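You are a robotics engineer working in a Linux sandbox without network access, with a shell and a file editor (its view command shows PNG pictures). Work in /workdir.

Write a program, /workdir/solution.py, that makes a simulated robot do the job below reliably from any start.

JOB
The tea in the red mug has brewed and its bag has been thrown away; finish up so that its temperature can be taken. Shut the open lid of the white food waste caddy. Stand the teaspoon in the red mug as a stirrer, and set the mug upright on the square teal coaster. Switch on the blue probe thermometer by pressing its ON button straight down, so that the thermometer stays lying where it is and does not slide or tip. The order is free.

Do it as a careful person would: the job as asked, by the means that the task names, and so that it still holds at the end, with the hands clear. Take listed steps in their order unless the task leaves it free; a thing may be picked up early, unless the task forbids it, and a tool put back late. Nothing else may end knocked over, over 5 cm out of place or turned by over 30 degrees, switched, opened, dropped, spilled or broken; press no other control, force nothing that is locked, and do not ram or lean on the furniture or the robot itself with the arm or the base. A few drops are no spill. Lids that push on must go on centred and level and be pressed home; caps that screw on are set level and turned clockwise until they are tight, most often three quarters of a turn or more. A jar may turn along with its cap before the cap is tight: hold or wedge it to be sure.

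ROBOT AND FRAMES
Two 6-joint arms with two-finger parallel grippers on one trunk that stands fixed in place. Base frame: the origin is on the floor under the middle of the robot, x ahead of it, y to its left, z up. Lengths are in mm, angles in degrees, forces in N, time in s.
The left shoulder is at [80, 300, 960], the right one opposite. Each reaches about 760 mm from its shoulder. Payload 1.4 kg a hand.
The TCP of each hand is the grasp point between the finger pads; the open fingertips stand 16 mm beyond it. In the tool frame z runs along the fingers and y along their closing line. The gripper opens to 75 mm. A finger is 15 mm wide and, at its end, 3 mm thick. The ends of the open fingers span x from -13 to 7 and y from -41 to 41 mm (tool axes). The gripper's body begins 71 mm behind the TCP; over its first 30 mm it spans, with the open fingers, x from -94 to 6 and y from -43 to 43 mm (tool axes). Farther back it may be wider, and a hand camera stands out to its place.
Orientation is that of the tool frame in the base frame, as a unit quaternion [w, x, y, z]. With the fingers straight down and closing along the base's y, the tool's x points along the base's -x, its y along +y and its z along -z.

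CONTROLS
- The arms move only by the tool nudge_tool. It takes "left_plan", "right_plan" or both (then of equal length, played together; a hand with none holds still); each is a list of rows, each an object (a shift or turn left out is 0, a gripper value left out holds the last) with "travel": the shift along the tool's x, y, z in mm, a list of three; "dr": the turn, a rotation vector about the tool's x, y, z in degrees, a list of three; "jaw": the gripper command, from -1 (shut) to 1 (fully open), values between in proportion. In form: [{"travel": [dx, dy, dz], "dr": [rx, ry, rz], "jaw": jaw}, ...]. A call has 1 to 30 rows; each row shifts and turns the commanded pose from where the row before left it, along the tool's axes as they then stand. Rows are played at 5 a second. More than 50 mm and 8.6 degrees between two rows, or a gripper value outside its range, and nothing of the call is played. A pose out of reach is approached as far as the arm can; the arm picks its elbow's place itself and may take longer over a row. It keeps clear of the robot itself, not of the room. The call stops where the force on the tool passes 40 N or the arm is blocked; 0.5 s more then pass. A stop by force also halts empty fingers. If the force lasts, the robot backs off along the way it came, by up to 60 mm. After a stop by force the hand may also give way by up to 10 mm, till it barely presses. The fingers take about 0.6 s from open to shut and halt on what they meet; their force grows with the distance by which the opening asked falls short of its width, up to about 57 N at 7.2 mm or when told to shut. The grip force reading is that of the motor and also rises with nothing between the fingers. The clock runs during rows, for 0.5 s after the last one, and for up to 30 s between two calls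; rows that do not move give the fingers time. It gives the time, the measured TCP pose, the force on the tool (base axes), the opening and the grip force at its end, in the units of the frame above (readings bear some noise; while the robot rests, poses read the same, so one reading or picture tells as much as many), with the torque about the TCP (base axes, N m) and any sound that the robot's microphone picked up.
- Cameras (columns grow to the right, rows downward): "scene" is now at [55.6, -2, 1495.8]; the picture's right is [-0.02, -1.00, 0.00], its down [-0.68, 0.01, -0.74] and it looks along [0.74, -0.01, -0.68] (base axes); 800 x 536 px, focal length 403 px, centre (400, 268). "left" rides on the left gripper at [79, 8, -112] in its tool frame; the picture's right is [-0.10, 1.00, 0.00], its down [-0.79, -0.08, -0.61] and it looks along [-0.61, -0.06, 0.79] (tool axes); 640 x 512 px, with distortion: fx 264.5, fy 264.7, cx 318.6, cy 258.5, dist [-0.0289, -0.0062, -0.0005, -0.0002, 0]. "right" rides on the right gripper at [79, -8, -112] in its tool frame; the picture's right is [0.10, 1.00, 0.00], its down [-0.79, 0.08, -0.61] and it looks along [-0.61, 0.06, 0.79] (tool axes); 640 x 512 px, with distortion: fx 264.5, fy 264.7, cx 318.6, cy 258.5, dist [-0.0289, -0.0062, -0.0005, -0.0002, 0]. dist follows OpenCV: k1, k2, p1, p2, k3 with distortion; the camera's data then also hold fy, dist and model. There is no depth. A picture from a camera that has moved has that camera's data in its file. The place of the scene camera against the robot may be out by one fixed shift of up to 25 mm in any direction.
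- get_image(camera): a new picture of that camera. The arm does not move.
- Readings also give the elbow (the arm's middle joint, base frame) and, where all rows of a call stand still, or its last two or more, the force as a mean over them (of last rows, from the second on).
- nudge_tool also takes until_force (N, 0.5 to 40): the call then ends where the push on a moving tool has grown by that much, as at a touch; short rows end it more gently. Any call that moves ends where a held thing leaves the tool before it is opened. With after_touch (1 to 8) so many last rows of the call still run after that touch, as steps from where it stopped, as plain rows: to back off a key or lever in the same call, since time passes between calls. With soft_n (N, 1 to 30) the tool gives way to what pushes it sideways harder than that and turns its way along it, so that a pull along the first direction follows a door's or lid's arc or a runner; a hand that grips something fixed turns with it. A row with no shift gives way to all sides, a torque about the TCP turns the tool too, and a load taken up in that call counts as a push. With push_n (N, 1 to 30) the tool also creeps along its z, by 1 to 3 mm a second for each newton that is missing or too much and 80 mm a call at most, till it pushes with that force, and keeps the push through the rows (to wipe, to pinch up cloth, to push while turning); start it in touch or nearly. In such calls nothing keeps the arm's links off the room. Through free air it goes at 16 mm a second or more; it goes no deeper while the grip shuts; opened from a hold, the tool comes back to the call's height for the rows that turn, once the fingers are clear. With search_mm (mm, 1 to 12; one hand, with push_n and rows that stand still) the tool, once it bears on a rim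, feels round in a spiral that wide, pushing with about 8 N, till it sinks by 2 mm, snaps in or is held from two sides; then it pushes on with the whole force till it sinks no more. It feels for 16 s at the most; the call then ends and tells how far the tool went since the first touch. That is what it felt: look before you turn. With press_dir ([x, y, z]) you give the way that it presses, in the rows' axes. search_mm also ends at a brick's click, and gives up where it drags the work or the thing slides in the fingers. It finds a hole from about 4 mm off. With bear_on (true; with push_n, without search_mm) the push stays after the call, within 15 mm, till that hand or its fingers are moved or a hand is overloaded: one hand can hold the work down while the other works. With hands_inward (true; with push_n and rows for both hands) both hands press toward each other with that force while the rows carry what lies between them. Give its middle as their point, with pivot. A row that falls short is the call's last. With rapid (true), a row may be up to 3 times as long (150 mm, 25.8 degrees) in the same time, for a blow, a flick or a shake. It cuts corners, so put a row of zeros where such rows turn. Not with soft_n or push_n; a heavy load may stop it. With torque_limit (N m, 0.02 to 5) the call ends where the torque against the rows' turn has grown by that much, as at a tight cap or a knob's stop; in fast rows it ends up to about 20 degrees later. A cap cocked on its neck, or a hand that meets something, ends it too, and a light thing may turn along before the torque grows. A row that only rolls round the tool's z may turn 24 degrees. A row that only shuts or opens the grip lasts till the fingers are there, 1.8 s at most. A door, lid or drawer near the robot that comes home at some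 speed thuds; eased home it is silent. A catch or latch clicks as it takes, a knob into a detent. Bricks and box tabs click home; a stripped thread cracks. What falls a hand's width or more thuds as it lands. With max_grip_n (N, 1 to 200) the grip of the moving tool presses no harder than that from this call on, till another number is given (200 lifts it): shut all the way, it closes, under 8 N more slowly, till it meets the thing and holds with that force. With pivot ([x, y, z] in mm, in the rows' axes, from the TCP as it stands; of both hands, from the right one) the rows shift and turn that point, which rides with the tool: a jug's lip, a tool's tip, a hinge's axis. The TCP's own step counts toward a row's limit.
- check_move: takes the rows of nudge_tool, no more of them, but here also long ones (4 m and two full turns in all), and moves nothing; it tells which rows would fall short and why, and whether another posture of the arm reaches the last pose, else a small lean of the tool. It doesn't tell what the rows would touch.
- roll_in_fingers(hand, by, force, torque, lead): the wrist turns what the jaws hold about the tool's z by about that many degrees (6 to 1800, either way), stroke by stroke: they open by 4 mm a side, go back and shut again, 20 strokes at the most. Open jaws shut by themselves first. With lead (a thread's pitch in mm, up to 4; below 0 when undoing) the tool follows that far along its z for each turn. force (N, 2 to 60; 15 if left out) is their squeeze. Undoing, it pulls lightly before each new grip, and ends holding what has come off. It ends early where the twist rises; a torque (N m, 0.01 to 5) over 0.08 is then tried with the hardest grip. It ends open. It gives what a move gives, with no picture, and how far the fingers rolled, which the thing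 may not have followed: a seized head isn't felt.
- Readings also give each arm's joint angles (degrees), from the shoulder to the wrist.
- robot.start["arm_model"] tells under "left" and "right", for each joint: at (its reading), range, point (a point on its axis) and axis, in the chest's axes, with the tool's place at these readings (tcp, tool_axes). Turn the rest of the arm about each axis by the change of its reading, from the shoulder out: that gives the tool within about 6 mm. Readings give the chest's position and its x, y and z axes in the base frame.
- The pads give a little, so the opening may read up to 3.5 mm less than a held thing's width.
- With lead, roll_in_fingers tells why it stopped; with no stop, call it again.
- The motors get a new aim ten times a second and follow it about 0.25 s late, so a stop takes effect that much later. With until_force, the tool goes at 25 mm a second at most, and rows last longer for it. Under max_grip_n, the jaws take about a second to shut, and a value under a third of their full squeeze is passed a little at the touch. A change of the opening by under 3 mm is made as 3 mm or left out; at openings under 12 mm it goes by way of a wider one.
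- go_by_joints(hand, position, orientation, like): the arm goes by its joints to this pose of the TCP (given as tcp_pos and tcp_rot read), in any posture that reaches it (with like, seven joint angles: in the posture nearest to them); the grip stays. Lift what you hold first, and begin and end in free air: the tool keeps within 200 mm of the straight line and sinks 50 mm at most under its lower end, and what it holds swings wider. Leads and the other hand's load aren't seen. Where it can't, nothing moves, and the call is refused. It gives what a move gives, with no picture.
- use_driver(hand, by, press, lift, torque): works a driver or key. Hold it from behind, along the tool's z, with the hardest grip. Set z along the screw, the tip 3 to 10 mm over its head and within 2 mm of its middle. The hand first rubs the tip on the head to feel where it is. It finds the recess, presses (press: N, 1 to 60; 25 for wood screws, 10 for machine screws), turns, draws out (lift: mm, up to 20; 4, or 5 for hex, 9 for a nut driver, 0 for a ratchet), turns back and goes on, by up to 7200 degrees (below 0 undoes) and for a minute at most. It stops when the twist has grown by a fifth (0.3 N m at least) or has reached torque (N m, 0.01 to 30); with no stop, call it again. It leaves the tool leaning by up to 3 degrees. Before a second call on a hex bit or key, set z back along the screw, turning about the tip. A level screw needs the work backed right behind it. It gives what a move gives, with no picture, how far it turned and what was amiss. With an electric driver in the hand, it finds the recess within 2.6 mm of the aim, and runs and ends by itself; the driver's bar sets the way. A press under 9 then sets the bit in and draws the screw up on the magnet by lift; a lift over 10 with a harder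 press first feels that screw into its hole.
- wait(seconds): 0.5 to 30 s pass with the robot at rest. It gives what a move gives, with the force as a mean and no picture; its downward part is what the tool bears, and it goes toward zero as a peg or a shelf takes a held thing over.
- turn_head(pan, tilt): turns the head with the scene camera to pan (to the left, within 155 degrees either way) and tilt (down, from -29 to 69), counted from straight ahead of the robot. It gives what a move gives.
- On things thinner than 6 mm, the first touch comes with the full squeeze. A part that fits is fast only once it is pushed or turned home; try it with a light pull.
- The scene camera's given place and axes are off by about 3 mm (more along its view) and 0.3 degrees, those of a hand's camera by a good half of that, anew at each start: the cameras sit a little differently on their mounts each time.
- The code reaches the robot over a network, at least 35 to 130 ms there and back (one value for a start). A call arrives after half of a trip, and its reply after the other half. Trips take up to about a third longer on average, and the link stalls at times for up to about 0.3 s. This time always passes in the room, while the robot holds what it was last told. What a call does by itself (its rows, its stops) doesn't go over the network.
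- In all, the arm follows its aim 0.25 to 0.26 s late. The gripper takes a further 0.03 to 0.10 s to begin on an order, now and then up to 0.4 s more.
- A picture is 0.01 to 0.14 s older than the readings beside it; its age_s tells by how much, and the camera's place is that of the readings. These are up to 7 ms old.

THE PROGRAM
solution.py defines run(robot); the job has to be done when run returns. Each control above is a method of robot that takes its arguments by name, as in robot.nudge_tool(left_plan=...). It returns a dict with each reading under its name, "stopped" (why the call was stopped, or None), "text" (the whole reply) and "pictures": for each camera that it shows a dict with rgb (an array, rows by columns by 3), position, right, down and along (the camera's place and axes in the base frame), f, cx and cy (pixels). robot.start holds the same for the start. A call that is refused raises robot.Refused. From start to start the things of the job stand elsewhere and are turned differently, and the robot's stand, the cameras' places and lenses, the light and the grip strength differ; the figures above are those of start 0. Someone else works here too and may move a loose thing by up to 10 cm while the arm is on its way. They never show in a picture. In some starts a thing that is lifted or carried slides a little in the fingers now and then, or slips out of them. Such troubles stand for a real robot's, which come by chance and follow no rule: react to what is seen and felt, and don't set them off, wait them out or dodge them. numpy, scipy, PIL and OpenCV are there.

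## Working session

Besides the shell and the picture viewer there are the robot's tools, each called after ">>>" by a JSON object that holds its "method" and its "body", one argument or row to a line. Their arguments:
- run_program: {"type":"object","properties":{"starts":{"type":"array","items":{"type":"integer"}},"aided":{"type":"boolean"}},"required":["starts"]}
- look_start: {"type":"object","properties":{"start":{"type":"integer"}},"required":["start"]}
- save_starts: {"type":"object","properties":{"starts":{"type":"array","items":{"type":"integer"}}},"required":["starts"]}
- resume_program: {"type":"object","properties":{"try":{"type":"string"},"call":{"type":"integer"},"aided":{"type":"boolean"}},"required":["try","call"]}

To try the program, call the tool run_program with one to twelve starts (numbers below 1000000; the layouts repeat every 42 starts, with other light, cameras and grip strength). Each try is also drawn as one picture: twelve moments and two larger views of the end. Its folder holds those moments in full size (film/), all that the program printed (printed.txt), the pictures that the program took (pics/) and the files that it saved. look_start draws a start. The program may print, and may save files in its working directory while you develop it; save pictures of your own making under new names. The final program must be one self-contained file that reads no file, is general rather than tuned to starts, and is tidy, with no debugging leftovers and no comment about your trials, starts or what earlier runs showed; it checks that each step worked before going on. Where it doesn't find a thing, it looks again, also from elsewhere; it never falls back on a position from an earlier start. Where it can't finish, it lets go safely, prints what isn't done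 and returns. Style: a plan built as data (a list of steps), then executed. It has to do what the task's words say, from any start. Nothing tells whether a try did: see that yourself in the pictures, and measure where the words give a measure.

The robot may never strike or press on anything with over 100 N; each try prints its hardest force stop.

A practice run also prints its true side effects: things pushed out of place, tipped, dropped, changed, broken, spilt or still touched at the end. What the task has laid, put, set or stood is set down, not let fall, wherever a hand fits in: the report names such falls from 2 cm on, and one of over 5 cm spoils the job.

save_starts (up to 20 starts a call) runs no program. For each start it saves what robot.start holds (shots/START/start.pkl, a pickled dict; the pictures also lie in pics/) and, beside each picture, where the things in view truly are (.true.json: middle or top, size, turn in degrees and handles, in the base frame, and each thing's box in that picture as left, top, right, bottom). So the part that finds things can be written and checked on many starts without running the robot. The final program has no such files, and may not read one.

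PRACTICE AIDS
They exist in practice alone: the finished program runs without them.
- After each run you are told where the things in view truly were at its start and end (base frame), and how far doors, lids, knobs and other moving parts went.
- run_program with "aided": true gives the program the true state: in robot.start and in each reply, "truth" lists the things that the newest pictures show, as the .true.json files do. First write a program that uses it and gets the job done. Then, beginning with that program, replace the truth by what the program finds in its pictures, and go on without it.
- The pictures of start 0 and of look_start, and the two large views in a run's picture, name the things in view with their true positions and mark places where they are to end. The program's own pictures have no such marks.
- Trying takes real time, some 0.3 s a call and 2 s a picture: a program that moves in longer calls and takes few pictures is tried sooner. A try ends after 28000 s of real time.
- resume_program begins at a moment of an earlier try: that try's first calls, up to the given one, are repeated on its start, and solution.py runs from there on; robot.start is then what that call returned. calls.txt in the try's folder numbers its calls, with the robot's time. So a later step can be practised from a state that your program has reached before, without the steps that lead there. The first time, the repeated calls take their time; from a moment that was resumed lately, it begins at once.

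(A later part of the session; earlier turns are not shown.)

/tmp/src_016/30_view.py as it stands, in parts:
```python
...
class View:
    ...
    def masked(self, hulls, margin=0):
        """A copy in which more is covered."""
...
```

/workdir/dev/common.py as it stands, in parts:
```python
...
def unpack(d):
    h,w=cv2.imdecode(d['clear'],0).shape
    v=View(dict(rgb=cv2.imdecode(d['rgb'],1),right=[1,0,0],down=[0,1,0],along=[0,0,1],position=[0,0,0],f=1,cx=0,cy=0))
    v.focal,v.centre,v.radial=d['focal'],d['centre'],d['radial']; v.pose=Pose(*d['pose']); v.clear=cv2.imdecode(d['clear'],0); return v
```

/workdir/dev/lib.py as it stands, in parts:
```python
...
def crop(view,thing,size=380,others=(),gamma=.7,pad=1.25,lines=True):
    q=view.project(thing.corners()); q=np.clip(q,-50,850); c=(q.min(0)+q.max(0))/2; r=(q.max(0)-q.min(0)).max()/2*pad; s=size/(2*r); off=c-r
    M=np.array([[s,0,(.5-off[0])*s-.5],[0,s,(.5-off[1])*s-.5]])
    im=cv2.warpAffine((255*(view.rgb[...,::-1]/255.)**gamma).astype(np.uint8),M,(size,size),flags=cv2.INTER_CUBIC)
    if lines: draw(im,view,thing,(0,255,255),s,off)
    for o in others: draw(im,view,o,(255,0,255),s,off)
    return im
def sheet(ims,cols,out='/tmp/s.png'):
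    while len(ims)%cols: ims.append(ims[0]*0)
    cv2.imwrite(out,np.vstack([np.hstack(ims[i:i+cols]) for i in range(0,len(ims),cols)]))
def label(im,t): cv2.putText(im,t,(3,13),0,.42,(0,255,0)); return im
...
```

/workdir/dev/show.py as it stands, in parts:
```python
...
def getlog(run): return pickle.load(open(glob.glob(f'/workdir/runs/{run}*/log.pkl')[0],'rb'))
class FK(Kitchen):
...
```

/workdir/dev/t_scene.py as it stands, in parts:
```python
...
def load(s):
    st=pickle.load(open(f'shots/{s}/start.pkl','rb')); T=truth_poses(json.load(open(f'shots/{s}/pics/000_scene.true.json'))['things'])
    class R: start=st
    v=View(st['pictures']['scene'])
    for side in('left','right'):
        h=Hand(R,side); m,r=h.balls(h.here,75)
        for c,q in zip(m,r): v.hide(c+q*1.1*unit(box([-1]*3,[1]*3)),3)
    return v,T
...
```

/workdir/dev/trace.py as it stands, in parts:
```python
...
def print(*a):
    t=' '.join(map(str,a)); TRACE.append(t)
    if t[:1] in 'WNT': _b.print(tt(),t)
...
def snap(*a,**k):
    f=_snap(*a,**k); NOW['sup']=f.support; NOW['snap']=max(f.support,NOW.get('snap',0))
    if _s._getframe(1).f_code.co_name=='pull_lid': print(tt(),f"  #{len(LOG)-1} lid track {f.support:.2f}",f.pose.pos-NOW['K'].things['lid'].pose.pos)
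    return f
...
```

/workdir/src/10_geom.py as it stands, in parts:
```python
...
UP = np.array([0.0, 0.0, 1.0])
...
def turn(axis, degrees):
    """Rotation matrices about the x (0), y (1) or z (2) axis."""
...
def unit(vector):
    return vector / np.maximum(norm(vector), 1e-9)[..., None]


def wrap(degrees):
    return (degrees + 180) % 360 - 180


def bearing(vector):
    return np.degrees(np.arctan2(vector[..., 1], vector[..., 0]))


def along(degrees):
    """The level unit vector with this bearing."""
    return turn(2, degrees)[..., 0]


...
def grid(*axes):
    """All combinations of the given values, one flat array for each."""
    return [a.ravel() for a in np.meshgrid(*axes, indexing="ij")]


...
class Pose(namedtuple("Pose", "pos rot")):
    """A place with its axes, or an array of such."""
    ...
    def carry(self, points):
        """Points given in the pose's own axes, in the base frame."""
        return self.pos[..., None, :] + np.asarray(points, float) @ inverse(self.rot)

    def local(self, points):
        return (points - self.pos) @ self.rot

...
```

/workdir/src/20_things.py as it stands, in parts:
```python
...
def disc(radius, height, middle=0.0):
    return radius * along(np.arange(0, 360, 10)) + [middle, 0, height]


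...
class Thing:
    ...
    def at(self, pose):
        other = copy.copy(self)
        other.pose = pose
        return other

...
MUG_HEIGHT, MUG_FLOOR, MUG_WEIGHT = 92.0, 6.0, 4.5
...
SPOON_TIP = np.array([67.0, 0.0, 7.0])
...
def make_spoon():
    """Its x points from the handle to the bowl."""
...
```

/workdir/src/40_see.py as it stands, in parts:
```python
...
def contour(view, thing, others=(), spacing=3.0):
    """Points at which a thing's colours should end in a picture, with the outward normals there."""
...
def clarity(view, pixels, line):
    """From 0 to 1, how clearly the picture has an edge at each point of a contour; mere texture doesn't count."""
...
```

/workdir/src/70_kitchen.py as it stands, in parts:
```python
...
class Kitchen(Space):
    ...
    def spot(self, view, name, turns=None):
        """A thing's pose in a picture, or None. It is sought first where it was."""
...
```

```bash
cd /workdir && cat src/70_kitchen.py src/80_handling.py
```

```text
# ---------------------------------------------------------------- keeping track of the things

# From how far, and how steeply from above, a hand's camera sees each thing best.
VANTAGES = {"mug": (260, 58), "caddy": (360, 25), "coaster": (230, 55), "thermometer": (220, 65), "spoon": (210, 70)}
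# Poses of the left tool (x, y, z, heading, pitch, roll) that overlook the worktop from its front edge.
LOOKOUTS = [(400, 270, 1080, -15, 45, 0), (400, 270, 1080, -25, 55, 45), (400, 270, 1080, -5, 35, -45),
            (380, 160, 1100, -30, 30, 0), (380, 160, 1100, -20, 50, -40), (380, 160, 1100, -35, 40, 40)]
PARKED = (260, 440, 1060, 35, 20, 0)
RAISED = (300, 300, 1030, 0, 15, 0)


def posture(hand, x, y, z, heading, pitch, roll):
    """A pose given for the left tool, mirrored for the right."""
    return Pose(vectors(x, y * hand.sign, z), aimed(heading * hand.sign, pitch, roll * hand.sign))


def apart(one, other):
    return norm((one.pos - other.pos)[..., :2])


class Kitchen(Space):
    """The robot with what it knows of the work, which it keeps up by looking."""

    def __init__(self, robot):
        super().__init__()
        self.robot, self.hands = robot, [Hand(robot, "left"), Hand(robot, "right")]
        self.hands[0].other, self.hands[1].other = self.hands[::-1]
        self.scene_shift, self.lookouts, self.doubted = np.zeros(3), {}, {name: [] for name in self.things}
        self.lid_angle, self.spoon_found, self.stirred, self.switched_on = LID_OPEN, False, False, False
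        self.witness, self.glimpsed, self.fumbled, self.setbacks, self.shortfall = {}, {}, [], 0, 0

    def expect_stirrer(self, stirred):
        """Notes whether the spoon should be standing in the mug, where its handle then needs room."""
        self.stirred = stirred
        self.things["mug"].blocks = make_mug().blocks + [STIRRER_ROOM] * stirred
        if stirred:
            self.things["spoon"].pose = None

    def park(self, but=None):
        for hand in self.hands:
            if hand is not but and norm(hand.pose().pos - posture(hand, *PARKED).pos) > 50:
                self.travel(hand, posture(hand, *PARKED))

    def reach(self, hand, pose):
        self.park(but=hand)
        self.travel(hand, pose)

    def scene(self):
        """A picture from the head, with its place corrected and the arms masked."""
        view = View(self.robot.get_image(camera="scene")["pictures"]["scene"])
        view.pose += self.scene_shift
        for hand in self.hands:
            for middle, radius in zip(*hand.balls(hand.here, hand.opening)):
                view.hide(middle + 1.1 * radius * unit(box([-1] * 3, [1] * 3)), margin=3)
        return view

    def others(self, name):
        return self.known(but=[name, "lid"] if name == "caddy" else [name])

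    def spot(self, view, name, turns=None):
        """A thing's pose in a picture, or None. It is sought first where it was."""
        thing, others, fits = self.things[name], self.others(name), []
        if thing.pose is not None:
            near = refine(view, thing, others, turns or HUNTS[name][0], 20)
            if near.support > LEAST_SUPPORT + 0.14:
                return near.pose
            fits.append(Fix(near.pose, near.support + 0.08))
        caddy = self.things["caddy"].pose
        for pose, support in hunt(view, thing, others):
            on_drainer = name == "spoon" and caddy is not None and pose.pos[1] > caddy.pos[1] + 150
            if pose.pos[0] > self.front + 4 and not on_drainer:
                fits.append(Fix(pose, support - 0.25 * any(apart(pose, place) < 25 for place in self.doubted[name])))
        fix = best_fit(fits)
        return fix.pose if fix.support > LEAST_SUPPORT else None

    def grounded(self, name, pose, way):
        """A thing's pose, shifted along a way until it rests on what it stands on."""
        coaster = self.things["coaster"].pose
        raised = name == "mug" and coaster is not None and apart(pose, coaster) < 45
        x, y, z = pose.pos - way * (pose.pos[2] - WORKTOP - COASTER_HEIGHT * raised) / way[2]
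        return lying(x, y, pose.yaw, z)

    def note(self, name, pose, view, hand=None):
        """Keeps a thing's pose. What it floats or sinks by is an error of the hand's height or of the depth."""
        self.things[name].pose = self.grounded(name, pose, UP if hand else pose.pos - view.pose.pos)
        self.witness[name] = hand
        if hand:
            hand.offset = hand.offset + pose.pos - self.things[name].pose.pos
        if name == "caddy":
            self.things["lid"].pose = self.things[name].pose @ lid_pose(self.lid_angle)

    def glance(self, view, names):
        """Notes those things that a picture shows at a new place; gives the names of those it doesn't show."""
        missing = []
        for name in names:
            known, pose = self.things[name].pose, self.spot(view, name)
            if pose is None:
                missing.append(name)
                continue
            seen = self.grounded(name, pose, pose.pos - view.pose.pos)
            steady = name in self.glimpsed and apart(seen, self.glimpsed[name]) < 9
            if known is None or apart(seen, known) > (26 if steady else 12):
                self.note(name, pose, view)
            self.glimpsed[name] = seen
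        return missing

    def views(self):
        """Pictures of the worktop from one place after another."""
        self.park()
        yield self.scene()
        for hand, lookout in ((hand, lookout) for lookout in LOOKOUTS[3:] for hand in self.hands):
            self.reach(hand, posture(hand, *lookout))
            yield hand.look()

    def overview(self, *needed):
        """Looks where the things stand, from elsewhere too until the needed ones are found."""
        names = [name for name in VANTAGES if name in needed or name != "spoon" or not self.stirred]
        for view in self.views():
            names = [name for name in self.glance(view, names) if name in needed]
            if not names:
                return
        self.doubted.update({name: [] for name in names})
        raise Trouble(f"cannot find the {' and the '.join(names)}")

    def inspect(self, name, avoid=()):
        """Measures a thing from near by, away from the places to avoid; gives the picture."""
        tried = list(avoid)
        for _ in range(3):
            before = self.things[name].pose
            points = np.vstack([self.things[part].corners() for part in {name, "lid" if name == "caddy" else name}])
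            hand, tool = self.vantage(self.hands, points, *VANTAGES[name], avoid=tried)
            self.reach(hand, tool)
            view = hand.look()
            pose = self.spot(view, name)
            if pose is None:
                tried.append(view.pose.pos)
                self.overview(name)
                continue
            self.note(name, pose, view, hand)
            view.pose = hand.pose() @ hand.mount
            if apart(pose, before) < 30:
                return view
        self.doubted[name].append(before)
        raise Trouble(f"cannot get a close view of the {name}")

    def find_handle(self, view):
        """Looks at the mug from more sides until it is clear where its handle points."""
        mug, yaws, places, scores = self.things["mug"], np.arange(0, 360, 4), [], 0
        while True:
            places.append(view.pose.pos)
            scores = scores + handle_scores(view, mug, self.others("mug"), yaws)
            yaw = yaws[scores.argmax()]
            if len(places) == 3 or scores.max() > scores[np.abs(wrap(yaws - yaw)) > 20].max() + 8:
                break
            view = self.inspect("mug", avoid=places)
        mug.pose = Pose(mug.pose.pos, turn(2, yaw))

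    def track(self, hand, name):
        """Corrects a thing's pose from where the hand stands, and makes sure that it has stayed."""
        view, before = hand.look(), self.things[name].pose
        pose = self.spot(view, name, turns=(-6, 0, 6))
        if pose is None or apart(pose, before) > 26 or abs(wrap(pose.yaw - before.yaw)) > 20:
            raise Trouble(f"the {name} is not where it was")
        self.note(name, Pose(pose.pos, before.rot) if name == "mug" else pose, view, hand)

    def confirm(self, hand, name):
        """Has a hand measure a thing for itself, as the two arms' measures differ a little."""
        if self.witness[name] is not hand:
            self.reach(*self.vantage([hand], self.things[name].corners(), *VANTAGES[name]))
            self.track(hand, name)

    def calibrate(self, hand):
        """Measures an arm's zero errors by the room's plumb and level edges."""
        hand.go(posture(hand, *RAISED), step=30)
        sightings, views = [], []
        for lookout in LOOKOUTS:
            hand.go(posture(hand, *lookout), step=30)
            view = hand.look()
            views.append((hand.here, view))
            twist, support = room_turn(view)
            if support > 8:
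                sightings.append((hand.here, from_vector(twist) @ hand.pose().rot))
            if len(sightings) >= 3 and hand.calibrate(sightings)[2] < 0.7:
                self.lookouts[hand] = views
                break
        hand.go(posture(hand, *PARKED), step=30)

    def align(self, scene):
        """Fits a shift for each camera so that all agree on where the things stand."""
        views = [(2, scene)]
        for camera, hand in enumerate(self.hands):
            for angles, view in self.lookouts[hand]:
                view.pose = hand.pose(angles) @ hand.mount
                views.append((camera, view))
        things, sightings = self.known(but=["lid", "spoon"]), []
        for camera, view in views:
            for index, thing in enumerate(things):
                fix = refine(view, thing, self.others(thing.name), HUNTS[thing.name][0], 36)
                sight = fix.pose.pos - view.pose.pos
                if fix.support > LEAST_SUPPORT + 0.1:
                    weight = (np.eye(3) - 0.8 * np.outer(unit(sight), unit(sight))) / (0.004 * norm(sight))
                    sightings.append((camera, index, fix.pose.pos, weight))
        if not sightings:
            raise Trouble("the cameras see nothing to agree on")
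        camera, index, seen, weight = (np.array(part) for part in zip(*sightings))

        def misses(x):
            shifts, places = x[:9].reshape(3, 3), vectors(*x[9:].reshape(2, -1), WORKTOP)
            return np.r_[apply(weight, seen + shifts[camera] - places[index]).ravel(), (shifts.T / [6, 6, 15]).ravel()]

        first = np.r_[np.zeros(9), np.array([thing.pose.pos[:2] for thing in things]).T.ravel()]
        shifts = least_squares(misses, first, loss="soft_l1").x[:9].reshape(3, 3)
        for hand, shift in zip(self.hands, shifts):
            hand.offset = hand.offset - shift
        self.scene_shift = self.scene_shift + shifts[2]


# ---------------------------------------------------------------- picking and placing

# The tool's pose and its way out are in the thing's axes. A grasp that doesn't lift only slides the thing along.
Grasp = namedtuple("Grasp", "tool way_out opening cost lifts")
# How a thing is handled: the force that bears it, the press on the worktop while the fingers shut,
# its height in carrying, and how far it may shift and turn in the fingers.
Handling = namedtuple("Handling", "grasps weight press height play")
# The entry leads from the place to where the thing comes in from. A final move ends at a goal.
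Move = namedtuple("Move", "hand grasp place entry final")


def mug_handling():
    """The mug is pinched by its wall, from over the rim, or along the upper bar of its handle."""
    grasps = []
    for pitch, short in ((30, 0), (40, 0), (50, 0), (58, 0), (66, 0), (66, 1), (73, 1)):
        slope = np.tan(np.radians(pitch))
        depth = min((35 - 5 * short) / slope, 28)
        past, aside = (-4, 29) if short else (min(depth * slope / 2, 10), 34)
        for heading, side in zip(*grid(range(0, 360, 15), (-90, 90))):
            rot, ahead = aimed(heading, pitch), along(heading)
            tip = aside * along(heading + side) + past * ahead + (MUG_HEIGHT - depth) * UP
            if abs(wrap(heading + side)) > 45:
                grasps.append(Grasp(Pose(tip - fingertip(rot), rot), (depth + 24) * UP - 24 * ahead, 32 + 4 * short,
                                    ((pitch - 45) / 20) ** 2 + 3 * short, pitch < 60))
    for pitch, height in ((52, 66), (59, 68), (66, 71), (72, 72)):
        rot = aimed(180, pitch)
        grasps.append(Grasp(Pose(vectors(45, 0, height) - 16 * rot[:, 2], rot), -50 * rot[:, 2], 40,
                            2 + abs(pitch - 66) / 14, True))
    return Handling(grasps, MUG_WEIGHT, 0.0, 18, [6, 6, 5, 4, 4, 10])


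def spoon_handling():
    """The spoon is pinched by the edges of its handle; only its raised neck allows the fingers a cant."""
    grasps = []
    for spot, cant in [(-46, 0), (-30, 0), (-8, 0)] + [(6, cant) for cant in (-32, -22, -12, 12, 22, 32)]:
        for heading, pitch in zip(*grid((0, 180), (-35, -28, -20, -10, 0, 10, 20, 30, 40))):
            rot = turn(0, cant) @ aimed(heading, pitch)
            grasps.append(Grasp(Pose(vectors(spot, 0, 0) - fingertip(rot), rot), -32 * rot[:, 2], 30 - abs(cant) / 4,
                                (pitch / 35) ** 2 + (cant / 11) ** 2, True))
    return Handling(grasps, 0.0, 2.5, 28, [6, 1, 4, 2, 6, 2])


def resting_places(kitchen, thing, count=1400):
    """A sample of poses on the free middle of the worktop, where a thing can be put down for a new grip."""
    depth, across, yaw = kitchen.dice.random((3, count))
    places = lying(kitchen.front + 35 + 250 * depth ** 1.6, 420 * across - 210, 360 * yaw)
    inside = (places.carry(thing.balls[:, :3])[..., 0] - thing.balls[:, 3]).min(axis=1) > kitchen.front + 22
    inside &= places.pos[:, 1] < kitchen.things["caddy"].pose.pos[1] + 90
    return places.pick(inside & (kitchen.room_for(thing, places) > 28))


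def grasp_costs(kitchen, thing, grasps, places, entries, spare=0):
    """The cost of each hand's grasps (columns) at each place (rows); an entry is where the thing comes in from."""
    places = Pose(places.pos[:, None], places.rot[:, None])
    tools = places @ joined([grasp.tool for grasp in grasps])
    ways_out = apply(places.rot, [grasp.way_out for grasp in grasps])
    ways_in = entries[:, None] * np.array([[grasp.lifts] for grasp in grasps])
    options = dict(spare=spare, opening=grasps[0].opening, touching=["worktop"], but=[thing.name])
    return np.hstack([sum(kitchen.strain(hand, tools + shift, **options) for shift in (0, ways_out, ways_in))
                      + [grasp.cost for grasp in grasps] for hand in kitchen.hands])


def choices(kitchen, thing, handling, goals, entries, drawbacks):
    """Places to take a thing to: the goals, then ever more resting places that lead on to one in two moves at most.

    With them come their entries, the cost of the whole way for each grasp, and whether they are the goals."""
    grasps, lift = handling.grasps, handling.height * UP
    lifts = np.tile([grasp.lifts for grasp in grasps], 2)
    here = grasp_costs(kitchen, thing, grasps, joined([thing.pose]), lift[None])[0]
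    here += [5 * kitchen.fumbled.count((hand, *grasp.tool.pos)) for hand in kitchen.hands for grasp in grasps]
    here += kitchen.setbacks * kitchen.dice.random(len(here))
    there = np.where(lifts, grasp_costs(kitchen, thing, grasps, goals, entries) + np.c_[drawbacks], np.inf)
    yield goals, entries, here + there, True
    rests, between = goals.pick([]), there[:0]
    for spare in (8, 8, 8, 4, 0):
        more = resting_places(kitchen, thing)
        rests = joined([rests, more])
        between = np.vstack([between, grasp_costs(kitchen, thing, grasps, more, 0 * more.pos + lift, spare)])
        onward, left = np.where(lifts, between, np.inf), np.full(len(between), np.inf)
        for _ in range(2):
            by_grasp = np.vstack([there, onward + left[:, None]]).min(axis=0)
            left = (onward + by_grasp).min(axis=1) + 8
        distance = apart(rests, thing.pose)[:, None] / np.where(lifts, 200, 30)
        yield rests, 0 * rests.pos + lift, here + between + left[:, None] + distance, False


def first_move(kitchen, thing, handling, goals, entries, drawbacks=0.0):
    """The first of up to three moves that get a thing to one of the goals."""
    count, lift = len(handling.grasps), handling.height * UP
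    for places, entries, totals, final in choices(kitchen, thing, handling, goals, entries, drawbacks):
        for row, column in zip(*np.unravel_index(np.argsort(totals, axis=None)[:40], totals.shape)):
            hand, grasp, place = kitchen.hands[column // count], handling.grasps[column % count], places.pick(row)
            entry, start = entries[row] * grasp.lifts, thing.pose + lift * grasp.lifts
            if np.isfinite(totals[row, column]) and (place.tilt > 40 or kitchen.level_way(
                    hand, (thing, grasp.tool.undone()), start, place + entry, grasp.lifts) is not None):
                return Move(hand, grasp, place, entry, final)
    raise Trouble(f"no grasp takes the {thing.name} where it has to go")


def check_hold(hand, handling):
    """Makes sure that the thing is still in the fingers, and measures how it sits there."""
    thing, hold = hand.load
    thing.pose = hand.pose() @ hold
    if hand.opening < 2.5:
        hand.slipped = True
        raise Trouble(f"the {thing.name} slipped out of the fingers")
    view = hand.look()
    if contour(view, thing).share < 0.5:
        return

    def fit(swing, slide, reaches=(20, 14, 9, 6, 3, 2)):
        guess = thing.at(hand.pose() @ Pose(vectors(slide, 0, 0), turn(1, swing)) @ hold)
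        return snap(view, guess, [], handling.play, reaches, Pose(hand.pose().pos, guess.pose.rot))

    def merit(fix):
        return fix.support - (norm(fix.pose.pos - thing.pose.pos) + norm(to_vector(fix.pose.rot @ thing.pose.rot.T))) / 130

    fix = max(fit(0, 0, (6, 4, 3, 2)), *map(fit, *grid((0, -12, 12, -24, 24), (0, -10, 10))), key=merit)
    if fix.support > LEAST_SUPPORT:
        thing.pose = fix.pose
        hand.load = thing, hand.pose().undone() @ fix.pose


def allow_for_slide(hand, grasp, places):
    """Makes up for the thing's turn in the fingers only so far as the arm then still reaches the places."""
    thing, hold = hand.load
    slide = to_vector(grasp.tool.rot @ hold.rot)
    holds = [Pose(hold.pos, grasp.tool.rot.T @ from_vector(share * slide)) for share in (1, 0.75, 0.5, 0.25, 0)]
    hand.load = thing, max(holds, key=lambda one: min(0.0, *hand.linkage.slack(hand.angles(places @ one.undone()))))


def bear(hand, handling, grasp):
    """Takes over the held thing's weight, or part of it for sliding."""
    hand.exert(handling.weight * UP * (1 if grasp.lifts else 0.45), rows=4)


def pick_up(kitchen, hand, thing, handling, grasp):
    hand.set_jaws(grasp.opening)
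    hover = thing.pose @ (grasp.tool + grasp.way_out)
    kitchen.reach(hand, hover)
    hand.settle(hover, within=3)
    kitchen.track(hand, thing.name)
    tool, hand.way_out = thing.pose @ grasp.tool, apply(thing.pose.rot, grasp.way_out)
    near = tool + (0.2 if handling.press else 0.75) * hand.way_out
    hand.go(near, step=6)
    hand.settle(near)
    hand.go(tool, step=5)
    if handling.press:
        hand.exert(-handling.press * UP)
    elif hand.settle(tool, within=2, tries=3) > 7:
        raise Trouble(f"the fingers do not get around the {thing.name}")
    if not 3 < hand.set_jaws(0) < 17:
        hand.set_jaws(grasp.opening)
        kitchen.fumbled.append((hand, *grasp.tool.pos))
        raise Trouble(f"the fingers did not get hold of the {thing.name}")
    hand.load = thing, grasp.tool.undone()
    bear(hand, handling, grasp)
    if grasp.lifts:
        hand.go(tool + handling.height * UP, step=5)
        hand.settle(tool + handling.height * UP, within=3, tries=3)
    check_hold(hand, handling)


def bring(kitchen, hand, pose, lifted):
    """Takes the held thing to a pose."""
    start = hand.pose() @ hand.load[1]
    if max(start.tilt, pose.tilt) > 40:
        kitchen.travel(hand, pose @ hand.load[1].undone())
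    else:
        way = kitchen.level_way(hand, hand.load, start, pose, lifted)
        if way is None:
            raise Trouble(f"no free way to carry the {hand.load[0].name}")
        hand.follow(way)


def set_down(hand, place, entry, grasp):
    """Lowers the held thing until it is borne, opens and backs out."""
    allow_for_slide(hand, grasp, joined([place, place + entry]))
    tool = place @ hand.load[1].undone()
    hand.go(tool + entry, step=6)
    hand.settle(tool + entry, within=2, tries=3)
    hand.go(tool + -2 * UP, step=5)
    hand.exert(np.zeros(3), rows=4)
    let_go(hand, grasp.opening, apply(place.rot, grasp.way_out) + 0.4 * entry)


def let_go(hand, opening, way_out):
    thing, hold = hand.load
    thing.pose, hand.load, hand.slipped, hand.way_out = hand.pose() @ hold, None, False, way_out
    hand.set_jaws(opening)
    hand.leave()
    if thing.pose.tilt < 40:
        thing.pose = lying(*thing.pose.pos[:2], thing.pose.yaw)


def make_move(kitchen, thing, handling, move, target):
    """Takes a thing to its place. If something goes wrong on the way, it is put back."""
    hand, grasp, place, entry, final = move
    if final:
        planned = target.pose
        kitchen.confirm(hand, target.name)
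        place += target.pose.pos - planned.pos
    origin, aimed_at, lift = thing.pose, target.pose, handling.height * UP * grasp.lifts
    try:
        pick_up(kitchen, hand, thing, handling, grasp)
        allow_for_slide(hand, grasp, joined([hand.pose() @ grasp.tool.undone(), place + entry]))
        bring(kitchen, hand, place + entry, grasp.lifts)
        check_hold(hand, handling)
        kitchen.glance(kitchen.scene(), [target.name])
        if final and target.pose is not aimed_at:
            raise Trouble(f"the {target.name} is not where it was")
    except Trouble:
        if hand.load and not hand.slipped:
            bear(hand, handling, grasp)
            bring(kitchen, hand, origin + lift, grasp.lifts)
            set_down(hand, origin, lift, grasp)
        raise
    set_down(hand, place, entry, grasp)
```

```bash
cd /workdir && cat dev/common.py dev/trace.py dev/x_aims.py dev/odd.py dev/show.py dev/t_stir.py dev/sub.py
```

```text
import pickle
np.set_printoptions(precision=1,suppress=True,linewidth=160)
def truth_poses(truth):
    out={}
    for t in truth:
        n=t['name']; c=np.array(t['centre'],float)
        if n=='mug':
            c=c-19.5*along(t['yaw']); out['mug']=(c[0],c[1],t['yaw'],t['foot_top_z'][0],t['tilt'])
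        if n=='probe thermometer': c=c-57.5*along(t['yaw'])
        if n in('coaster','teaspoon','probe thermometer'):
            out[{'teaspoon':'spoon','probe thermometer':'thermometer'}.get(n,n)]=(c[0],c[1],t['yaw'],t['foot_top_z'][0],t['tilt'])
        if n=='food waste caddy': out['caddy']=(c[0],c[1],t['yaw']+90,t['foot_top_z'][0],t['tilt'])
        if n=='caddy lid': out['lid']=t['now']; out.setdefault('caddy',(t['pivot'][0]-30,t['pivot'][1],0,900,0))
    return out
def pack(view):
    d={k:v for k,v in view.__dict__.items() if k in('focal','centre','radial')}
    d['pose']=tuple(view.pose); d['rgb']=cv2.imencode('.png',view.rgb)[1]; d['clear']=cv2.imencode('.png',view.clear)[1]; return d
def unpack(d):
    h,w=cv2.imdecode(d['clear'],0).shape
    v=View(dict(rgb=cv2.imdecode(d['rgb'],1),right=[1,0,0],down=[0,1,0],along=[0,0,1],position=[0,0,0],f=1,cx=0,cy=0))
    v.focal,v.centre,v.radial=d['focal'],d['centre'],d['radial']; v.pose=Pose(*d['pose']); v.clear=cv2.imdecode(d['clear'],0); return v
import builtins as _b
TRACE=[]
def print(*a):
    t=' '.join(map(str,a)); TRACE.append(t)
    if t[:1] in 'WNT': _b.print(tt(),t)
import time; T0=time.time(); LOG=[]; NOW={'T':{}, 't':0}
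def tt(): return f"{NOW['t']:4.0f}"
class Spy:
    def __init__(s,r): s.r=r; s.start=r.start; s.Refused=r.Refused
    def __getattr__(s,n):
        f=getattr(s.r,n)
        def g(**k):
            o=f(**k); NOW['t']=o.get('t',NOW['t'])
            if o.get('truth'): NOW['T']={**NOW['T'],**truth_poses(o['truth'])}
            for x in o.get('truth') or []:
                if 'button' in x['name']: NOW['B']=x
            if o.get('heard'): print(tt(),'  heard',o['heard'])
            return o
        return g
def err(name,pose):
    T=NOW['T'].get(name)
    if pose is None or T is None: return ''
    y=wrap(pose.yaw-T[2]); y=wrap(4*y)/4 if name=='coaster' else y
    return f"err {(pose.pos-[T[0],T[1],T[3]]).round().astype(int).tolist()} yaw {y:.0f} tilt {pose.tilt:.0f}/{T[4]:.0f}"
import sys as _s
def keep(cam,view,hand=None):
    f=_s._getframe(2); K=NOW['K']
    LOG.append(dict(cam=cam,why=f.f_code.co_name,name=f.f_locals.get('name'),view=pack(view),T=dict(NOW['T']),t=NOW['t'],front=K.front,
      poses={n:t.pose and tuple(t.pose) for n,t in K.things.items()},here=hand and hand.here,tool=hand and tuple(hand.pose()),load=hand and hand.load and hand.load[0].name))
_look=Hand.look
def look(s): v=_look(s); keep(s.side,v,s); return v
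Hand.look=look
_scene=Kitchen.scene
def scene(s): v=_scene(s); keep('scene',v); return v
Kitchen.scene=scene
_init=Kitchen.__init__
def init(s,r): _init(s,r); NOW['K']=s
Kitchen.__init__=init
_bf=best_fit
def best_fit(fits):
    f=_bf(fits); NOW['sup']=f.support; return f
_note=Kitchen.note
def note(s,name,pose,view,hand=None):
    b=s.things[name].pose; _note(s,name,pose,view,hand); why=_s._getframe(1).f_code.co_name
    if s.room: print(tt(),f"  #{len(LOG)-1} {why} {name} {hand.side[0] if hand else 'S'} sup {NOW['sup']:.2f} dz {pose.pos[2]-s.things[name].pose.pos[2]:.0f} moved {apart(b,pose) if b else 0:.0f}",err(name,s.things[name].pose))
Kitchen.note=note
_al=Kitchen.align
def align(s,v):
    o=[h.offset for h in s.hands]; _al(s,v); print(tt(),'align',s.scene_shift,[a-h.offset for a,h in zip(o,s.hands)],[h.errors[3:] for h in s.hands])
Kitchen.align=align
_fm=first_move
def first_move(K,thing,*a):
    r=_fm(K,thing,*a)
    hand,grasp,place,entry,final=r; A=thing.pose@grasp.tool; B=place@grasp.tool
    print(tt(),f"MOVE {thing.name} {hand.side} at {grasp.tool.pos.round()} p{180-A.tilt:.0f} open {grasp.opening:.0f} lifts {grasp.lifts} -> {place.pos.round()} yaw {place.yaw:.0f} p{180-B.tilt:.0f} final {final} e{hand.angles(A)[2]:.0f}/{hand.angles(B)[2]:.0f}"); return r
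_snap=snap
def snap(*a,**k):
    f=_snap(*a,**k); NOW['sup']=f.support; NOW['snap']=max(f.support,NOW.get('snap',0))
    if _s._getframe(1).f_code.co_name=='pull_lid': print(tt(),f"  #{len(LOG)-1} lid track {f.support:.2f}",f.pose.pos-NOW['K'].things['lid'].pose.pos)
    return f
_rf=refine
def refine(*a):
    f=_rf(*a); NOW['sup']=f.support; return f
_ea=easiest
def easiest(K,tools,*a):
    h,i=_ea(K,tools,*a); print(tt(),'EASIEST',a[1],h.side,'p%.0f'%(180-tools.pick((i,0)).tilt)); return h,i
_ch=check_hold
def check_hold(hand,H):
    th,h0=hand.load; NOW['snap']=0; _ch(hand,H); d=h0.undone()@hand.load[1]
    print(tt(),f"  #{len(LOG)-1} hold w {hand.opening} sup {NOW['snap']:.2f} shift {d.pos.round()} turn {to_vector(d.rot).round()} z {th.pose.pos[2]:.0f}",err(th.name,th.pose))
_lo=lid_opening
def lid_opening(*a):
    r=_lo(*a); print(tt(),f"  lid {r[0]:.1f} sup {r[1]:.2f} true {NOW['T'].get('lid')}"); return r
_pd=press_down
def press_down(hand,rot,*a):
    NOW['spot']=a[0]-fingertip(rot); _pd(hand,rot,*a); NOW['spot']=None; print(tt(),'PRESSED',hand.side,'p%.0f'%(180-Pose(0,rot).tilt),NOW.get('F'))
_ex=Hand.exert
def exert(s,force,rows=2):
    if NOW.get('spot') is not None: print(tt(),'   at',s.force[2],s.pose().pos-NOW['spot'],NOW.get('B',{}).get('now'),err('thermometer',NOW['K'].things['thermometer'].pose))
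    _ex(s,force,rows)
    if force.any(): NOW['F']=force[2]
Hand.exert=exert
_sa=stirrer_support
def stirrer_support(*a):
    r=_sa(*a); print(tt(),f"  #{len(LOG)-1} stirrer {r:.2f}"); return r
_fh=Kitchen.find_handle
def find_handle(s,v):
    _fh(s,v); print(tt(),'  handle',err('mug',s.things['mug'].pose))
Kitchen.find_handle=find_handle
_run=run
def run(robot):
    if robot.start.get('truth'): NOW['T']=truth_poses(robot.start['truth'])
    try: _run(Spy(robot))
    finally: print(NOW.get('B')); print(tt(),'END',len(LOG),'cpu %.0f real %.0f'%(time.process_time(),time.time()-T0)); pickle.dump(LOG,open('log.pkl','wb')); open('trace.txt','w').write('\n'.join(TRACE)+'\n')
AIMS=[]
_play=Hand.play
def play(s,aims):
    rec=dict(side=s.side,t=NOW['t'],n=len(LOG),here=s.here,aim=s.aim,aims=aims,errors=s.errors,offset=s.offset,opening=s.opening,why=[f.name for f in __import__('traceback').extract_stack()[-5:-1]]); AIMS.append(rec)
    try: _play(s,aims)
    finally: rec['after']=s.here; pickle.dump(AIMS,open('aims.pkl','wb'))
Hand.play=play
# odd.py RUNPREFIX -> the trace lines that look out of the ordinary
import sys,glob,re
for d in sorted(sum([glob.glob(f'/workdir/runs/{a}*') for a in sys.argv[1:]],[])):
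    try: L=open(d+'/trace.txt').read().splitlines()
    except OSError: print(d,'no trace'); continue
    mv=' '.join(m[1][0]+m[2][0].upper()+m[3]+('' if m[4]=='True' else 'drag') for l in L for m in [re.search(r'MOVE (\w+) (\w+) at .* (p\d+) open \d+ lifts (\w+)',l)] if m)
    print('==',d.split('/')[-1],mv,'|',' '.join(l.split()[-1] for l in L if 'stirrer' in l),'|',' '.join(' '.join(l.split()[2:]) for l in L if 'PRESSED' in l),'|',L[-1].strip())
    for l in L:
        m=re.search(r'err \[(-?\d+), (-?\d+), (-?\d+)\] yaw (-?\d+) tilt (\d+)/(\d+)',l); odd=l[:1] in 'WN'
        if m:
            x,y,z,yaw,a,b=map(int,m.groups()); up=a>40
            odd|=max(abs(x),abs(y))>10 or (not up and (abs(yaw)>14 and 'inspect mug' not in l and 'glance mug' not in l or max(a,b)>7)) or (up and abs(a-b)>5)
        s=re.search(r'sup (\d\.\d+)',l)
        if s and float(s[1])<.66 and 'hold' not in l: odd=True
        if 'glance' in l: odd=True
        m=re.search(r'lid (-?[\d.]+) sup \S+ true (-?[\d.]+)',l)
        if m and (abs(float(m[1])-float(m[2]))>2.5 or 1<float(m[2])<70): odd=True
        if odd: print(l)
# show.py run idx[:name] ...  -> whole pictures with the believed things drawn
exec(open('/workdir/dev/lib.py').read())
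def getlog(run): return pickle.load(open(glob.glob(f'/workdir/runs/{run}*/log.pkl')[0],'rb'))
class FK(Kitchen):
    def __init__(s,e):
        Space.__init__(s); s.front=e['front']; s.lid_angle=75
        for n,p in e['poses'].items():
            if n in s.things: s.things[n].pose=p and Pose(*p)
        if s.front and s.things['caddy'].pose is not None: s.room=make_room(s.front,s.things['caddy'])
def whole(e,scale=.75,lines=True):
    v=unpack(e['view']); K=FK(e)
    im=(255*(v.rgb[...,::-1]/255.)**.75).astype(np.uint8); im[v.clear==0]//=2
    if lines:
      for t in K.known():
        if (v.pose.local(t.corners())[:,2]>10).all(): draw(im,v,t)
    if im.shape[1]==800: im=im[12:524,80:720]
    return cv2.resize(im,None,fx=scale,fy=scale,interpolation=cv2.INTER_AREA)
if __name__=='__main__' and len(sys.argv)>2:
    ims=[]
    for a in sys.argv[1:]:
        if '_' in a: L=getlog(a); continue
        ims.append(label(whole(L[int(a)]),a+' '+L[int(a)]['why']))
    sheet(ims,min(4,len(ims)))
exec(open('/workdir/dev/show.py').read().split("if __name__")[0])
import re
def stir2(view, spoon, mug, leans):
    mouth, view, fits = view.masked([mug.carry(disc(35, MUG_HEIGHT))]), copy.copy(view), []
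    wall = view.masked([mug.carry(np.vstack([disc(39, 0), disc(39, MUG_HEIGHT)]))])
    view.clear = np.where(mouth.clear, wall.clear, view.clear)
    for side, aside, lean in zip(*grid((0, 180), range(-54, 55, 9), leans)):
        heading = bearing(mug.local(view.pose.pos)) + side + aside
        rot = turn(2, heading) @ turn(1, 90 + lean)
        pose = mug @ Pose(33 * along(heading) + MUG_HEIGHT * UP - rot @ [67 - 87 / np.cos(np.radians(lean)), 0, 4], rot)
        fits.append(snap(view, spoon.at(pose), [], [3, 3, 2, 3, 3, 4], (4, 2)))
    return best_fit(fits).support
for run in sys.argv[1:]:
    L=getlog(run); n=0
    for l in open(glob.glob(f'runs/{run}*/trace.txt')[0]):
        m=re.search(r'#(\d+) stirrer (\S+)',l)
        if not m: continue
        n+=1
        if n>6: break
        e=L[int(m[1])]; v=unpack(e['view']); K=FK(e); pose=K.spot(v,'mug') if setattr(K,'doubted',{'mug':[]}) is None else 0
        print(run,m[1],e['cam'],m[2],'tilt',round(e['T']['spoon'][4]),' '.join('%.2f'%stir2(v,K.things['spoon'],pose,(a,)) for a in (10,19,28,37)),flush=True)
def sub(p,*pairs):
    s=open('/workdir/'+p).read()
    for a,b in zip(pairs[::2],pairs[1::2]):
        assert s.count(a)==1,(p,a,s.count(a))
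        s=s.replace(a,b)
    open('/workdir/'+p,'w').write(s)
```

```bash
cd /workdir && cp -r src old/src_029 && cat dev/lib.py && grep -n "stirrer" runs/029_start61/trace.txt | head -40; python dev/odd.py 029 | cut -c1-220 | head -90
```

```text
import glob,pickle,json,sys,time
for f in sorted(glob.glob('/workdir/src/*.py')): exec(compile(open(f).read(),f,'exec'))
exec(open('/workdir/dev/common.py').read())
MAKE=dict(mug=make_mug,coaster=make_coaster,thermometer=make_thermometer,spoon=make_spoon,caddy=make_caddy,lid=make_lid)
def draw(im,view,thing,col=(0,255,255),s=1,off=(0,0)):
    eye=thing.pose.local(view.pose.pos)
    for p in thing.parts:
        for e in p.outline(eye):
            q=(view.project(thing.pose.carry(e))+.5-off)*s-.5
            if np.abs(q).max()<5000: cv2.line(im,tuple((q[0]*16).astype(int)),tuple((q[1]*16).astype(int)),col,1,cv2.LINE_AA,4)
def crop(view,thing,size=380,others=(),gamma=.7,pad=1.25,lines=True):
    q=view.project(thing.corners()); q=np.clip(q,-50,850); c=(q.min(0)+q.max(0))/2; r=(q.max(0)-q.min(0)).max()/2*pad; s=size/(2*r); off=c-r
    M=np.array([[s,0,(.5-off[0])*s-.5],[0,s,(.5-off[1])*s-.5]])
    im=cv2.warpAffine((255*(view.rgb[...,::-1]/255.)**gamma).astype(np.uint8),M,(size,size),flags=cv2.INTER_CUBIC)
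    if lines: draw(im,view,thing,(0,255,255),s,off)
    for o in others: draw(im,view,o,(255,0,255),s,off)
    return im
def sheet(ims,cols,out='/tmp/s.png'):
    while len(ims)%cols: ims.append(ims[0]*0)
    cv2.imwrite(out,np.vstack([np.hstack(ims[i:i+cols]) for i in range(0,len(ims),cols)]))
def label(im,t): cv2.putText(im,t,(3,13),0,.42,(0,255,0)); return im
def dots(view,thing,others=(),size=380,pad=1.15):
    q=view.project(thing.corners()); q=np.clip(q,-50,850); c=(q.min(0)+q.max(0))/2; r=(q.max(0)-q.min(0)).max()/2*pad; s=size/(2*r); off=c-r
    im=crop(view,thing,size,pad=pad,lines=False); line=contour(view,thing,others)
    for p,v in zip(line.pixels,clarity(view,line.pixels,line) if len(line.pixels) else []):
        cv2.circle(im,tuple((((p+.5-off)*s-.5)*16).astype(int)),24,(0,int(255*v),int(255*(1-v*v))),-1,cv2.LINE_AA,4)
    return im
61: 618   #71 stirrer 0.21
63: 626   #72 stirrer 0.40
65: 641   #73 stirrer 0.47
70: 733   #87 stirrer 0.34
72: 742   #88 stirrer 0.42
74: 756   #89 stirrer 0.47
76: 829   #99 stirrer 0.33
78: 838   #100 stirrer 0.43
80: 853   #101 stirrer 0.48
82: 927   #111 stirrer 0.34
84: 935   #112 stirrer 0.36
86: 949   #113 stirrer 0.44
88:1020   #123 stirrer 0.23
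90:1029   #124 stirrer 0.44
92:1043   #125 stirrer 0.41
105:1161   #142 stirrer 0.21
107:1170   #143 stirrer 0.36
109:1183   #144 stirrer 0.51
== 029_start29 mRp66drag mRp58 sLp32 sRp40 sRp20 | 0.31 0.75 | right p14 -6.0 | 415 END 61 cpu 66 real 1098
== 029_start44 mRp58 sLp40 sRp10 | 0.67 | right p11 -9.0 | 308 END 47 cpu 51 real 775
 150   #24 hold w 6.8 sup 0.88 shift [18.  3. -5.] turn [-2. -5.  0.] z 921 err [14, -6, 7] yaw 7 tilt 5/6
 252   #37 hold w 11.2 sup 0.88 shift [  1.   1. -11.] turn [1. 6. 0.] z 917 err [-2, -5, 8] yaw 0 tilt 6/9
== 029_start47 mRp58 sLp10 sLp20 sLp28 | 0.13 0.65 | right p8 -6.0 | 358 END 52 cpu 63 real 846
While trying to stand the teaspoon in the mug: the spoon is not where it was
 202   #31 glance spoon S sup 0.93 dz 0 moved 77 err [4, 4, 0] yaw -1 tilt 0/0
== 029_start61 mLp73drag mLp73drag mLp73drag mRp58 sLp40 sRp20 sLp40 sRp20 | 0.21 0.40 0.47 0.34 0.42 0.47 0.33 0.43 0.48 0.34 0.36 0.44 0.23 0.44 0.41 0.21 0.36 0.51 | right p14 -6.0 | 1193 END 146 cpu 228 real 2836
 162   #23 track mug l sup 0.65 dz -6 moved 3 err [7, -5, 0] yaw 2 tilt 0/0
While trying to set the mug on the coaster: no free way to carry the mug
While trying to set the mug on the coaster: the mug is not where it was
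 318   #35 hold w 5.9 sup 0.69 shift [-5.  8.  3.] turn [ 1. -2.  1.] z 904 err [14, -5, 5] yaw -10 tilt 1/3
 324   #36 hold w 5.8 sup 0.75 shift [1. 0. 0.] turn [ 1. -1. -0.] z 902 err [6, -11, 3] yaw -11 tilt 2/3
 373   #42 hold w 7.2 sup 0.84 shift [-7. 20.  3.] turn [11.  5. 15.] z 924 err [11, 0, 16] yaw 3 tilt 13/12
 382   #43 hold w 7.0 sup 0.73 shift [ 0.  1. -1.] turn [6. 1. 6.] z 929 err [11, -13, 7] yaw 1 tilt 6/6
While trying to stand the teaspoon in the mug: the right arm was stopped (stopped in row 8 (right hand): the held thing left the tool; the commanded pose is now the measured one)
 598   #67 hold w 11.4 sup 0.85 shift [-0.  0.  1.] turn [-0. -1. -0.] z 1075 err [6, -11, 66] yaw -2 tilt 96/97
 641   #73 inspect mug l sup 0.78 dz 4 moved 19 err [-7, -17, 0] yaw 180 tilt 0/0
 686   #78 glance spoon S sup 0.63 dz 0 moved 0 err [103, -111, -10] yaw 146 tilt 0/128
 722   #83 inspect spoon r sup 0.66 dz -5 moved 49 err [104, -160, -10] yaw -7 tilt 0/128
 726   #84 inspect spoon r sup 0.76 dz -1 moved 12 err [115, -154, -10] yaw -2 tilt 0/128
While trying to stand the teaspoon in the mug: what looked like the spoon does not from near by
 756   #89 inspect mug l sup 0.80 dz -0 moved 19 err [-6, -17, 0] yaw -13 tilt 0/0
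While trying to stand the teaspoon in the mug: cannot find the spoon
 853   #101 inspect mug l sup 0.79 dz 0 moved 14 err [-3, -14, 0] yaw 24 tilt 0/0
While trying to stand the teaspoon in the mug: cannot find the spoon
 949   #113 inspect mug l sup 0.80 dz -1 moved 19 err [-6, -16, 0] yaw 2 tilt 0/0
While trying to stand the teaspoon in the mug: cannot find the spoon
1043   #125 inspect mug l sup 0.71 dz -1 moved 22 err [-7, -20, 0] yaw -149 tilt 0/0
While trying to stand the teaspoon in the mug: cannot find the spoon
1183   #144 inspect mug l sup 0.75 dz 1 moved 19 err [-7, -16, 0] yaw -148 tilt 0/0
== 029_start64 mLp66drag mLp66drag mLp73drag mLp72 sLp40 sRp40 sRp20 | 0.22 0.65 | right p8 -6.0 | 592 END 71 cpu 89 real 1576
 118   #18 glance spoon S sup 0.84 dz 1 moved 0 err [7, -2, 0] yaw -1 tilt 0/0
While trying to set the mug on the coaster: no free way to carry the mug
 190   #25 glance mug S sup 0.88 dz -7 moved 21 err [8, 0, 0] yaw 108 tilt 0/0
While trying to set the mug on the coaster: no free way to carry the mug
 281   #34 hold w 3.4 sup 0.56 shift [0. 0. 0.] turn [0. 0. 0.] z 906 err [4, -16, 6] yaw -23 tilt 1/0
While trying to set the mug on the coaster: the left arm was stopped (stopped in row 5 (left hand): the arm was blocked; the commanded pose is now the measured one)
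 384   #44 inspect mug r sup 0.80 dz -2 moved 17 err [12, 5, 0] yaw -2 tilt 0/0
```

```bash
cd /workdir && cat > dev/t_stirpics.py <<'E'
exec(open('/workdir/dev/show.py').read().split("if __name__")[0])
import re
ims=[]
for a in sys.argv[1:]:
    if '_' in a: L=getlog(a); run=a; continue
    e=L[int(a)]; v=unpack(e['view']); K=FK(e); K.doubted={'mug':[]}; pose=K.spot(v,'mug')
    mug=K.things['mug'].at(pose+25*UP)
    ims.append(label(crop(v,mug,400,lines=False,pad=1.5),a+' '+e['cam']))
sheet(ims,3)
E
python dev/t_stirpics.py 029_start61 71 72 73 88 89 144
```

```text
(no output)
```

View /tmp/s.png

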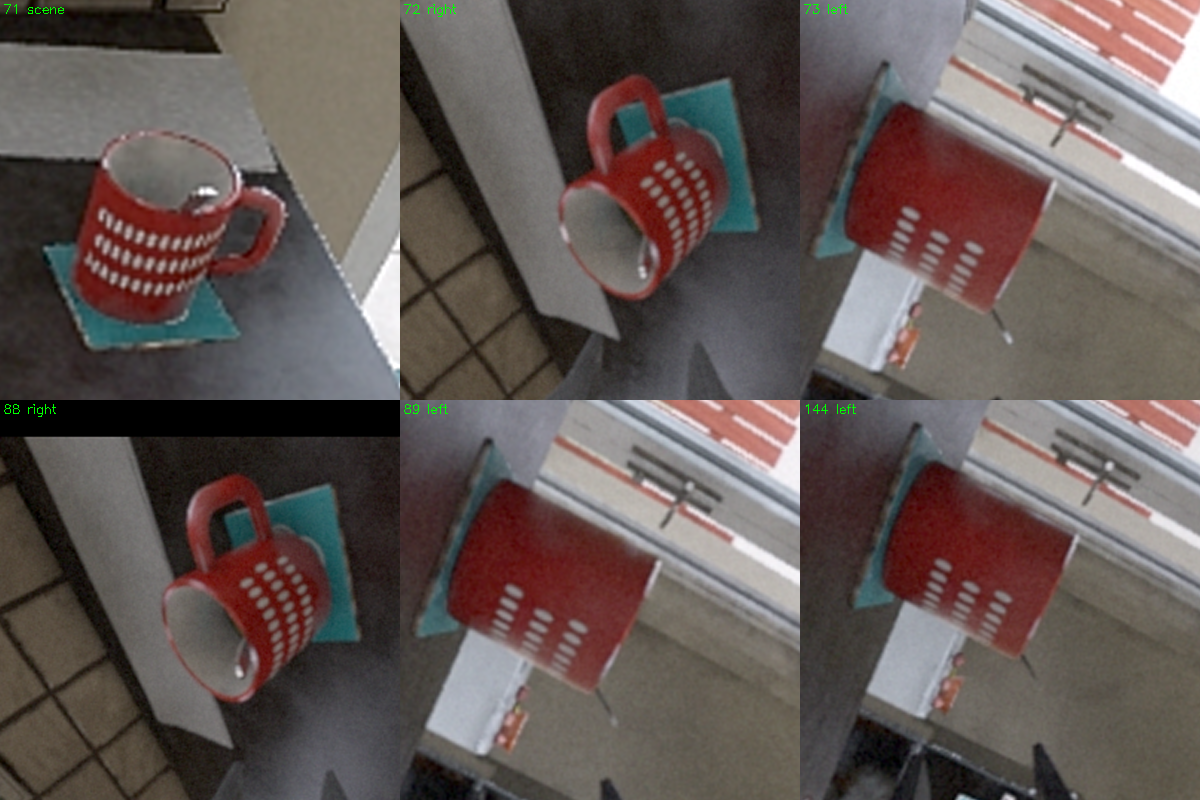

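```bash
cd /workdir && ls runs/*/log.pkl | wc -l; du -sh runs; nproc; free -g | head -2; cat > dev/t_stirset.py <<'E'
exec(open('/workdir/dev/show.py').read().split("if __name__")[0])
from multiprocessing import Pool
def one(p):
    out=[]
    try: L=pickle.load(open(p,'rb'))
    except Exception as x: return out
    run=p.split('/')[-2]
    for i,e in enumerate(L):
        if not isinstance(e,dict) or 'poses' not in e or 'T' not in e or 'spoon' not in e['T'] or 'mug' not in e['T'] or not e.get('front'): continue
        if e['poses'].get('mug') is None: continue
        if not(e['cam']=='scene' or (e['why']=='inspect' and e['name']=='mug')): continue
        T=e['T']; pos=T['spoon'][4]>100 and np.hypot(T['spoon'][0]-T['mug'][0],T['spoon'][1]-T['mug'][1])<40 and T['spoon'][3]<915
        if not pos and T['spoon'][4]>20: continue
        if not pos and e['cam']=='scene' and i%5: continue
        try:
            v=unpack(e['view']); K=FK(e); K.doubted={'mug':[]}; pose=K.spot(v,'mug')
        except Exception as x: continue
        if pose is None: continue
        out.append(dict(run=run,i=i,cam=e['cam'],view=e['view'],mug=tuple(pose),pos=bool(pos),T=T))
    return out
R=sum(Pool(4).map(one,sorted(glob.glob('/workdir/runs/*/log.pkl'))),[])
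pickle.dump(R,open('/tmp/stirset.pkl','wb'))
import collections
print(collections.Counter((r['cam']=='scene',r['pos']) for r in R))
print(collections.Counter(r['run'] for r in R if r['pos']))
E
time python dev/t_stirset.py
```

```text
52
3.3G	runs
2
               total        used        free      shared  buff/cache   available
Mem:               3           0           3           0           0           3
Counter({(False, False): 147, (True, True): 123, (True, False): 97, (False, True): 59})
Counter({'018_start22': 46, '029_start61': 41, '016_start22': 36, '029_start29': 6, '029_start47': 6, '029_start64': 6, '016_start29': 5, '018_start20': 5, '019_start28': 5, '019_start43': 5, '019_start44': 5, '019_start47': 5, '019_start50': 5, '015_start17': 4, '012_start8': 2})
real	3m23.198s
user	6m3.579s
sys	0m2.529s
```

```bash
cd /workdir && cat > dev/t_stir2.py <<'E'
exec(open('/workdir/dev/show.py').read().split("if __name__")[0])
from multiprocessing import Pool
R=pickle.load(open('/tmp/stirset.pkl','rb'))
import collections
cnt=collections.Counter(); S=[]
for r in R:
    k=(r['run'],r['cam'],r['pos']); cnt[k]+=1
    if cnt[k]<=(3 if r['pos'] and r['cam']!='scene' else 1): S.append(r)
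spoon=make_spoon()
def fits_of(r):
    view=unpack(r['view']); mug=Pose(*r['mug'])
    mouth, view, out = view.masked([mug.carry(disc(35, MUG_HEIGHT))]), copy.copy(view), []
    wall = view.masked([mug.carry(np.vstack([disc(39, 0), disc(39, MUG_HEIGHT)]))])
    view.clear = np.where(mouth.clear, wall.clear, view.clear)
    for heading, lean in zip(*grid(range(0,360,10), (12, 24, 31, 38))):
        rot = turn(2, heading) @ turn(1, 90 + lean)
        at_rim = [SPOON_TIP[0] - (MUG_HEIGHT - MUG_FLOOR) / np.cos(np.radians(lean)), 0, 4]
        pose = mug @ Pose(33 * along(heading) + MUG_HEIGHT * UP - rot @ at_rim, rot)
        f=snap(view, spoon.at(pose), [], [3, 3, 2, 3, 3, 4], (4, 2))
        line=contour(view,spoon.at(f.pose))
        c=clarity(view,line.pixels,line) if len(line.points) else np.zeros(0)
        s=unit(f.pose.local(view.pose.pos))
        out.append(dict(heading=heading,lean=lean,sup=f.support,pose=tuple(f.pose),c=c,pts=line.points,share=line.share,sight=s,rel=wrap(heading-bearing(mug.local(view.pose.pos)))))
    return out
if __name__=='__main__':
    print(len(S))
    F=Pool(2).map(fits_of,S)
    pickle.dump((S,F),open('/tmp/stirfits.pkl','wb'))
E
time python dev/t_stir2.py
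```

```text
140
real	1m2.454s
user	1m57.295s
sys	0m0.681s
```

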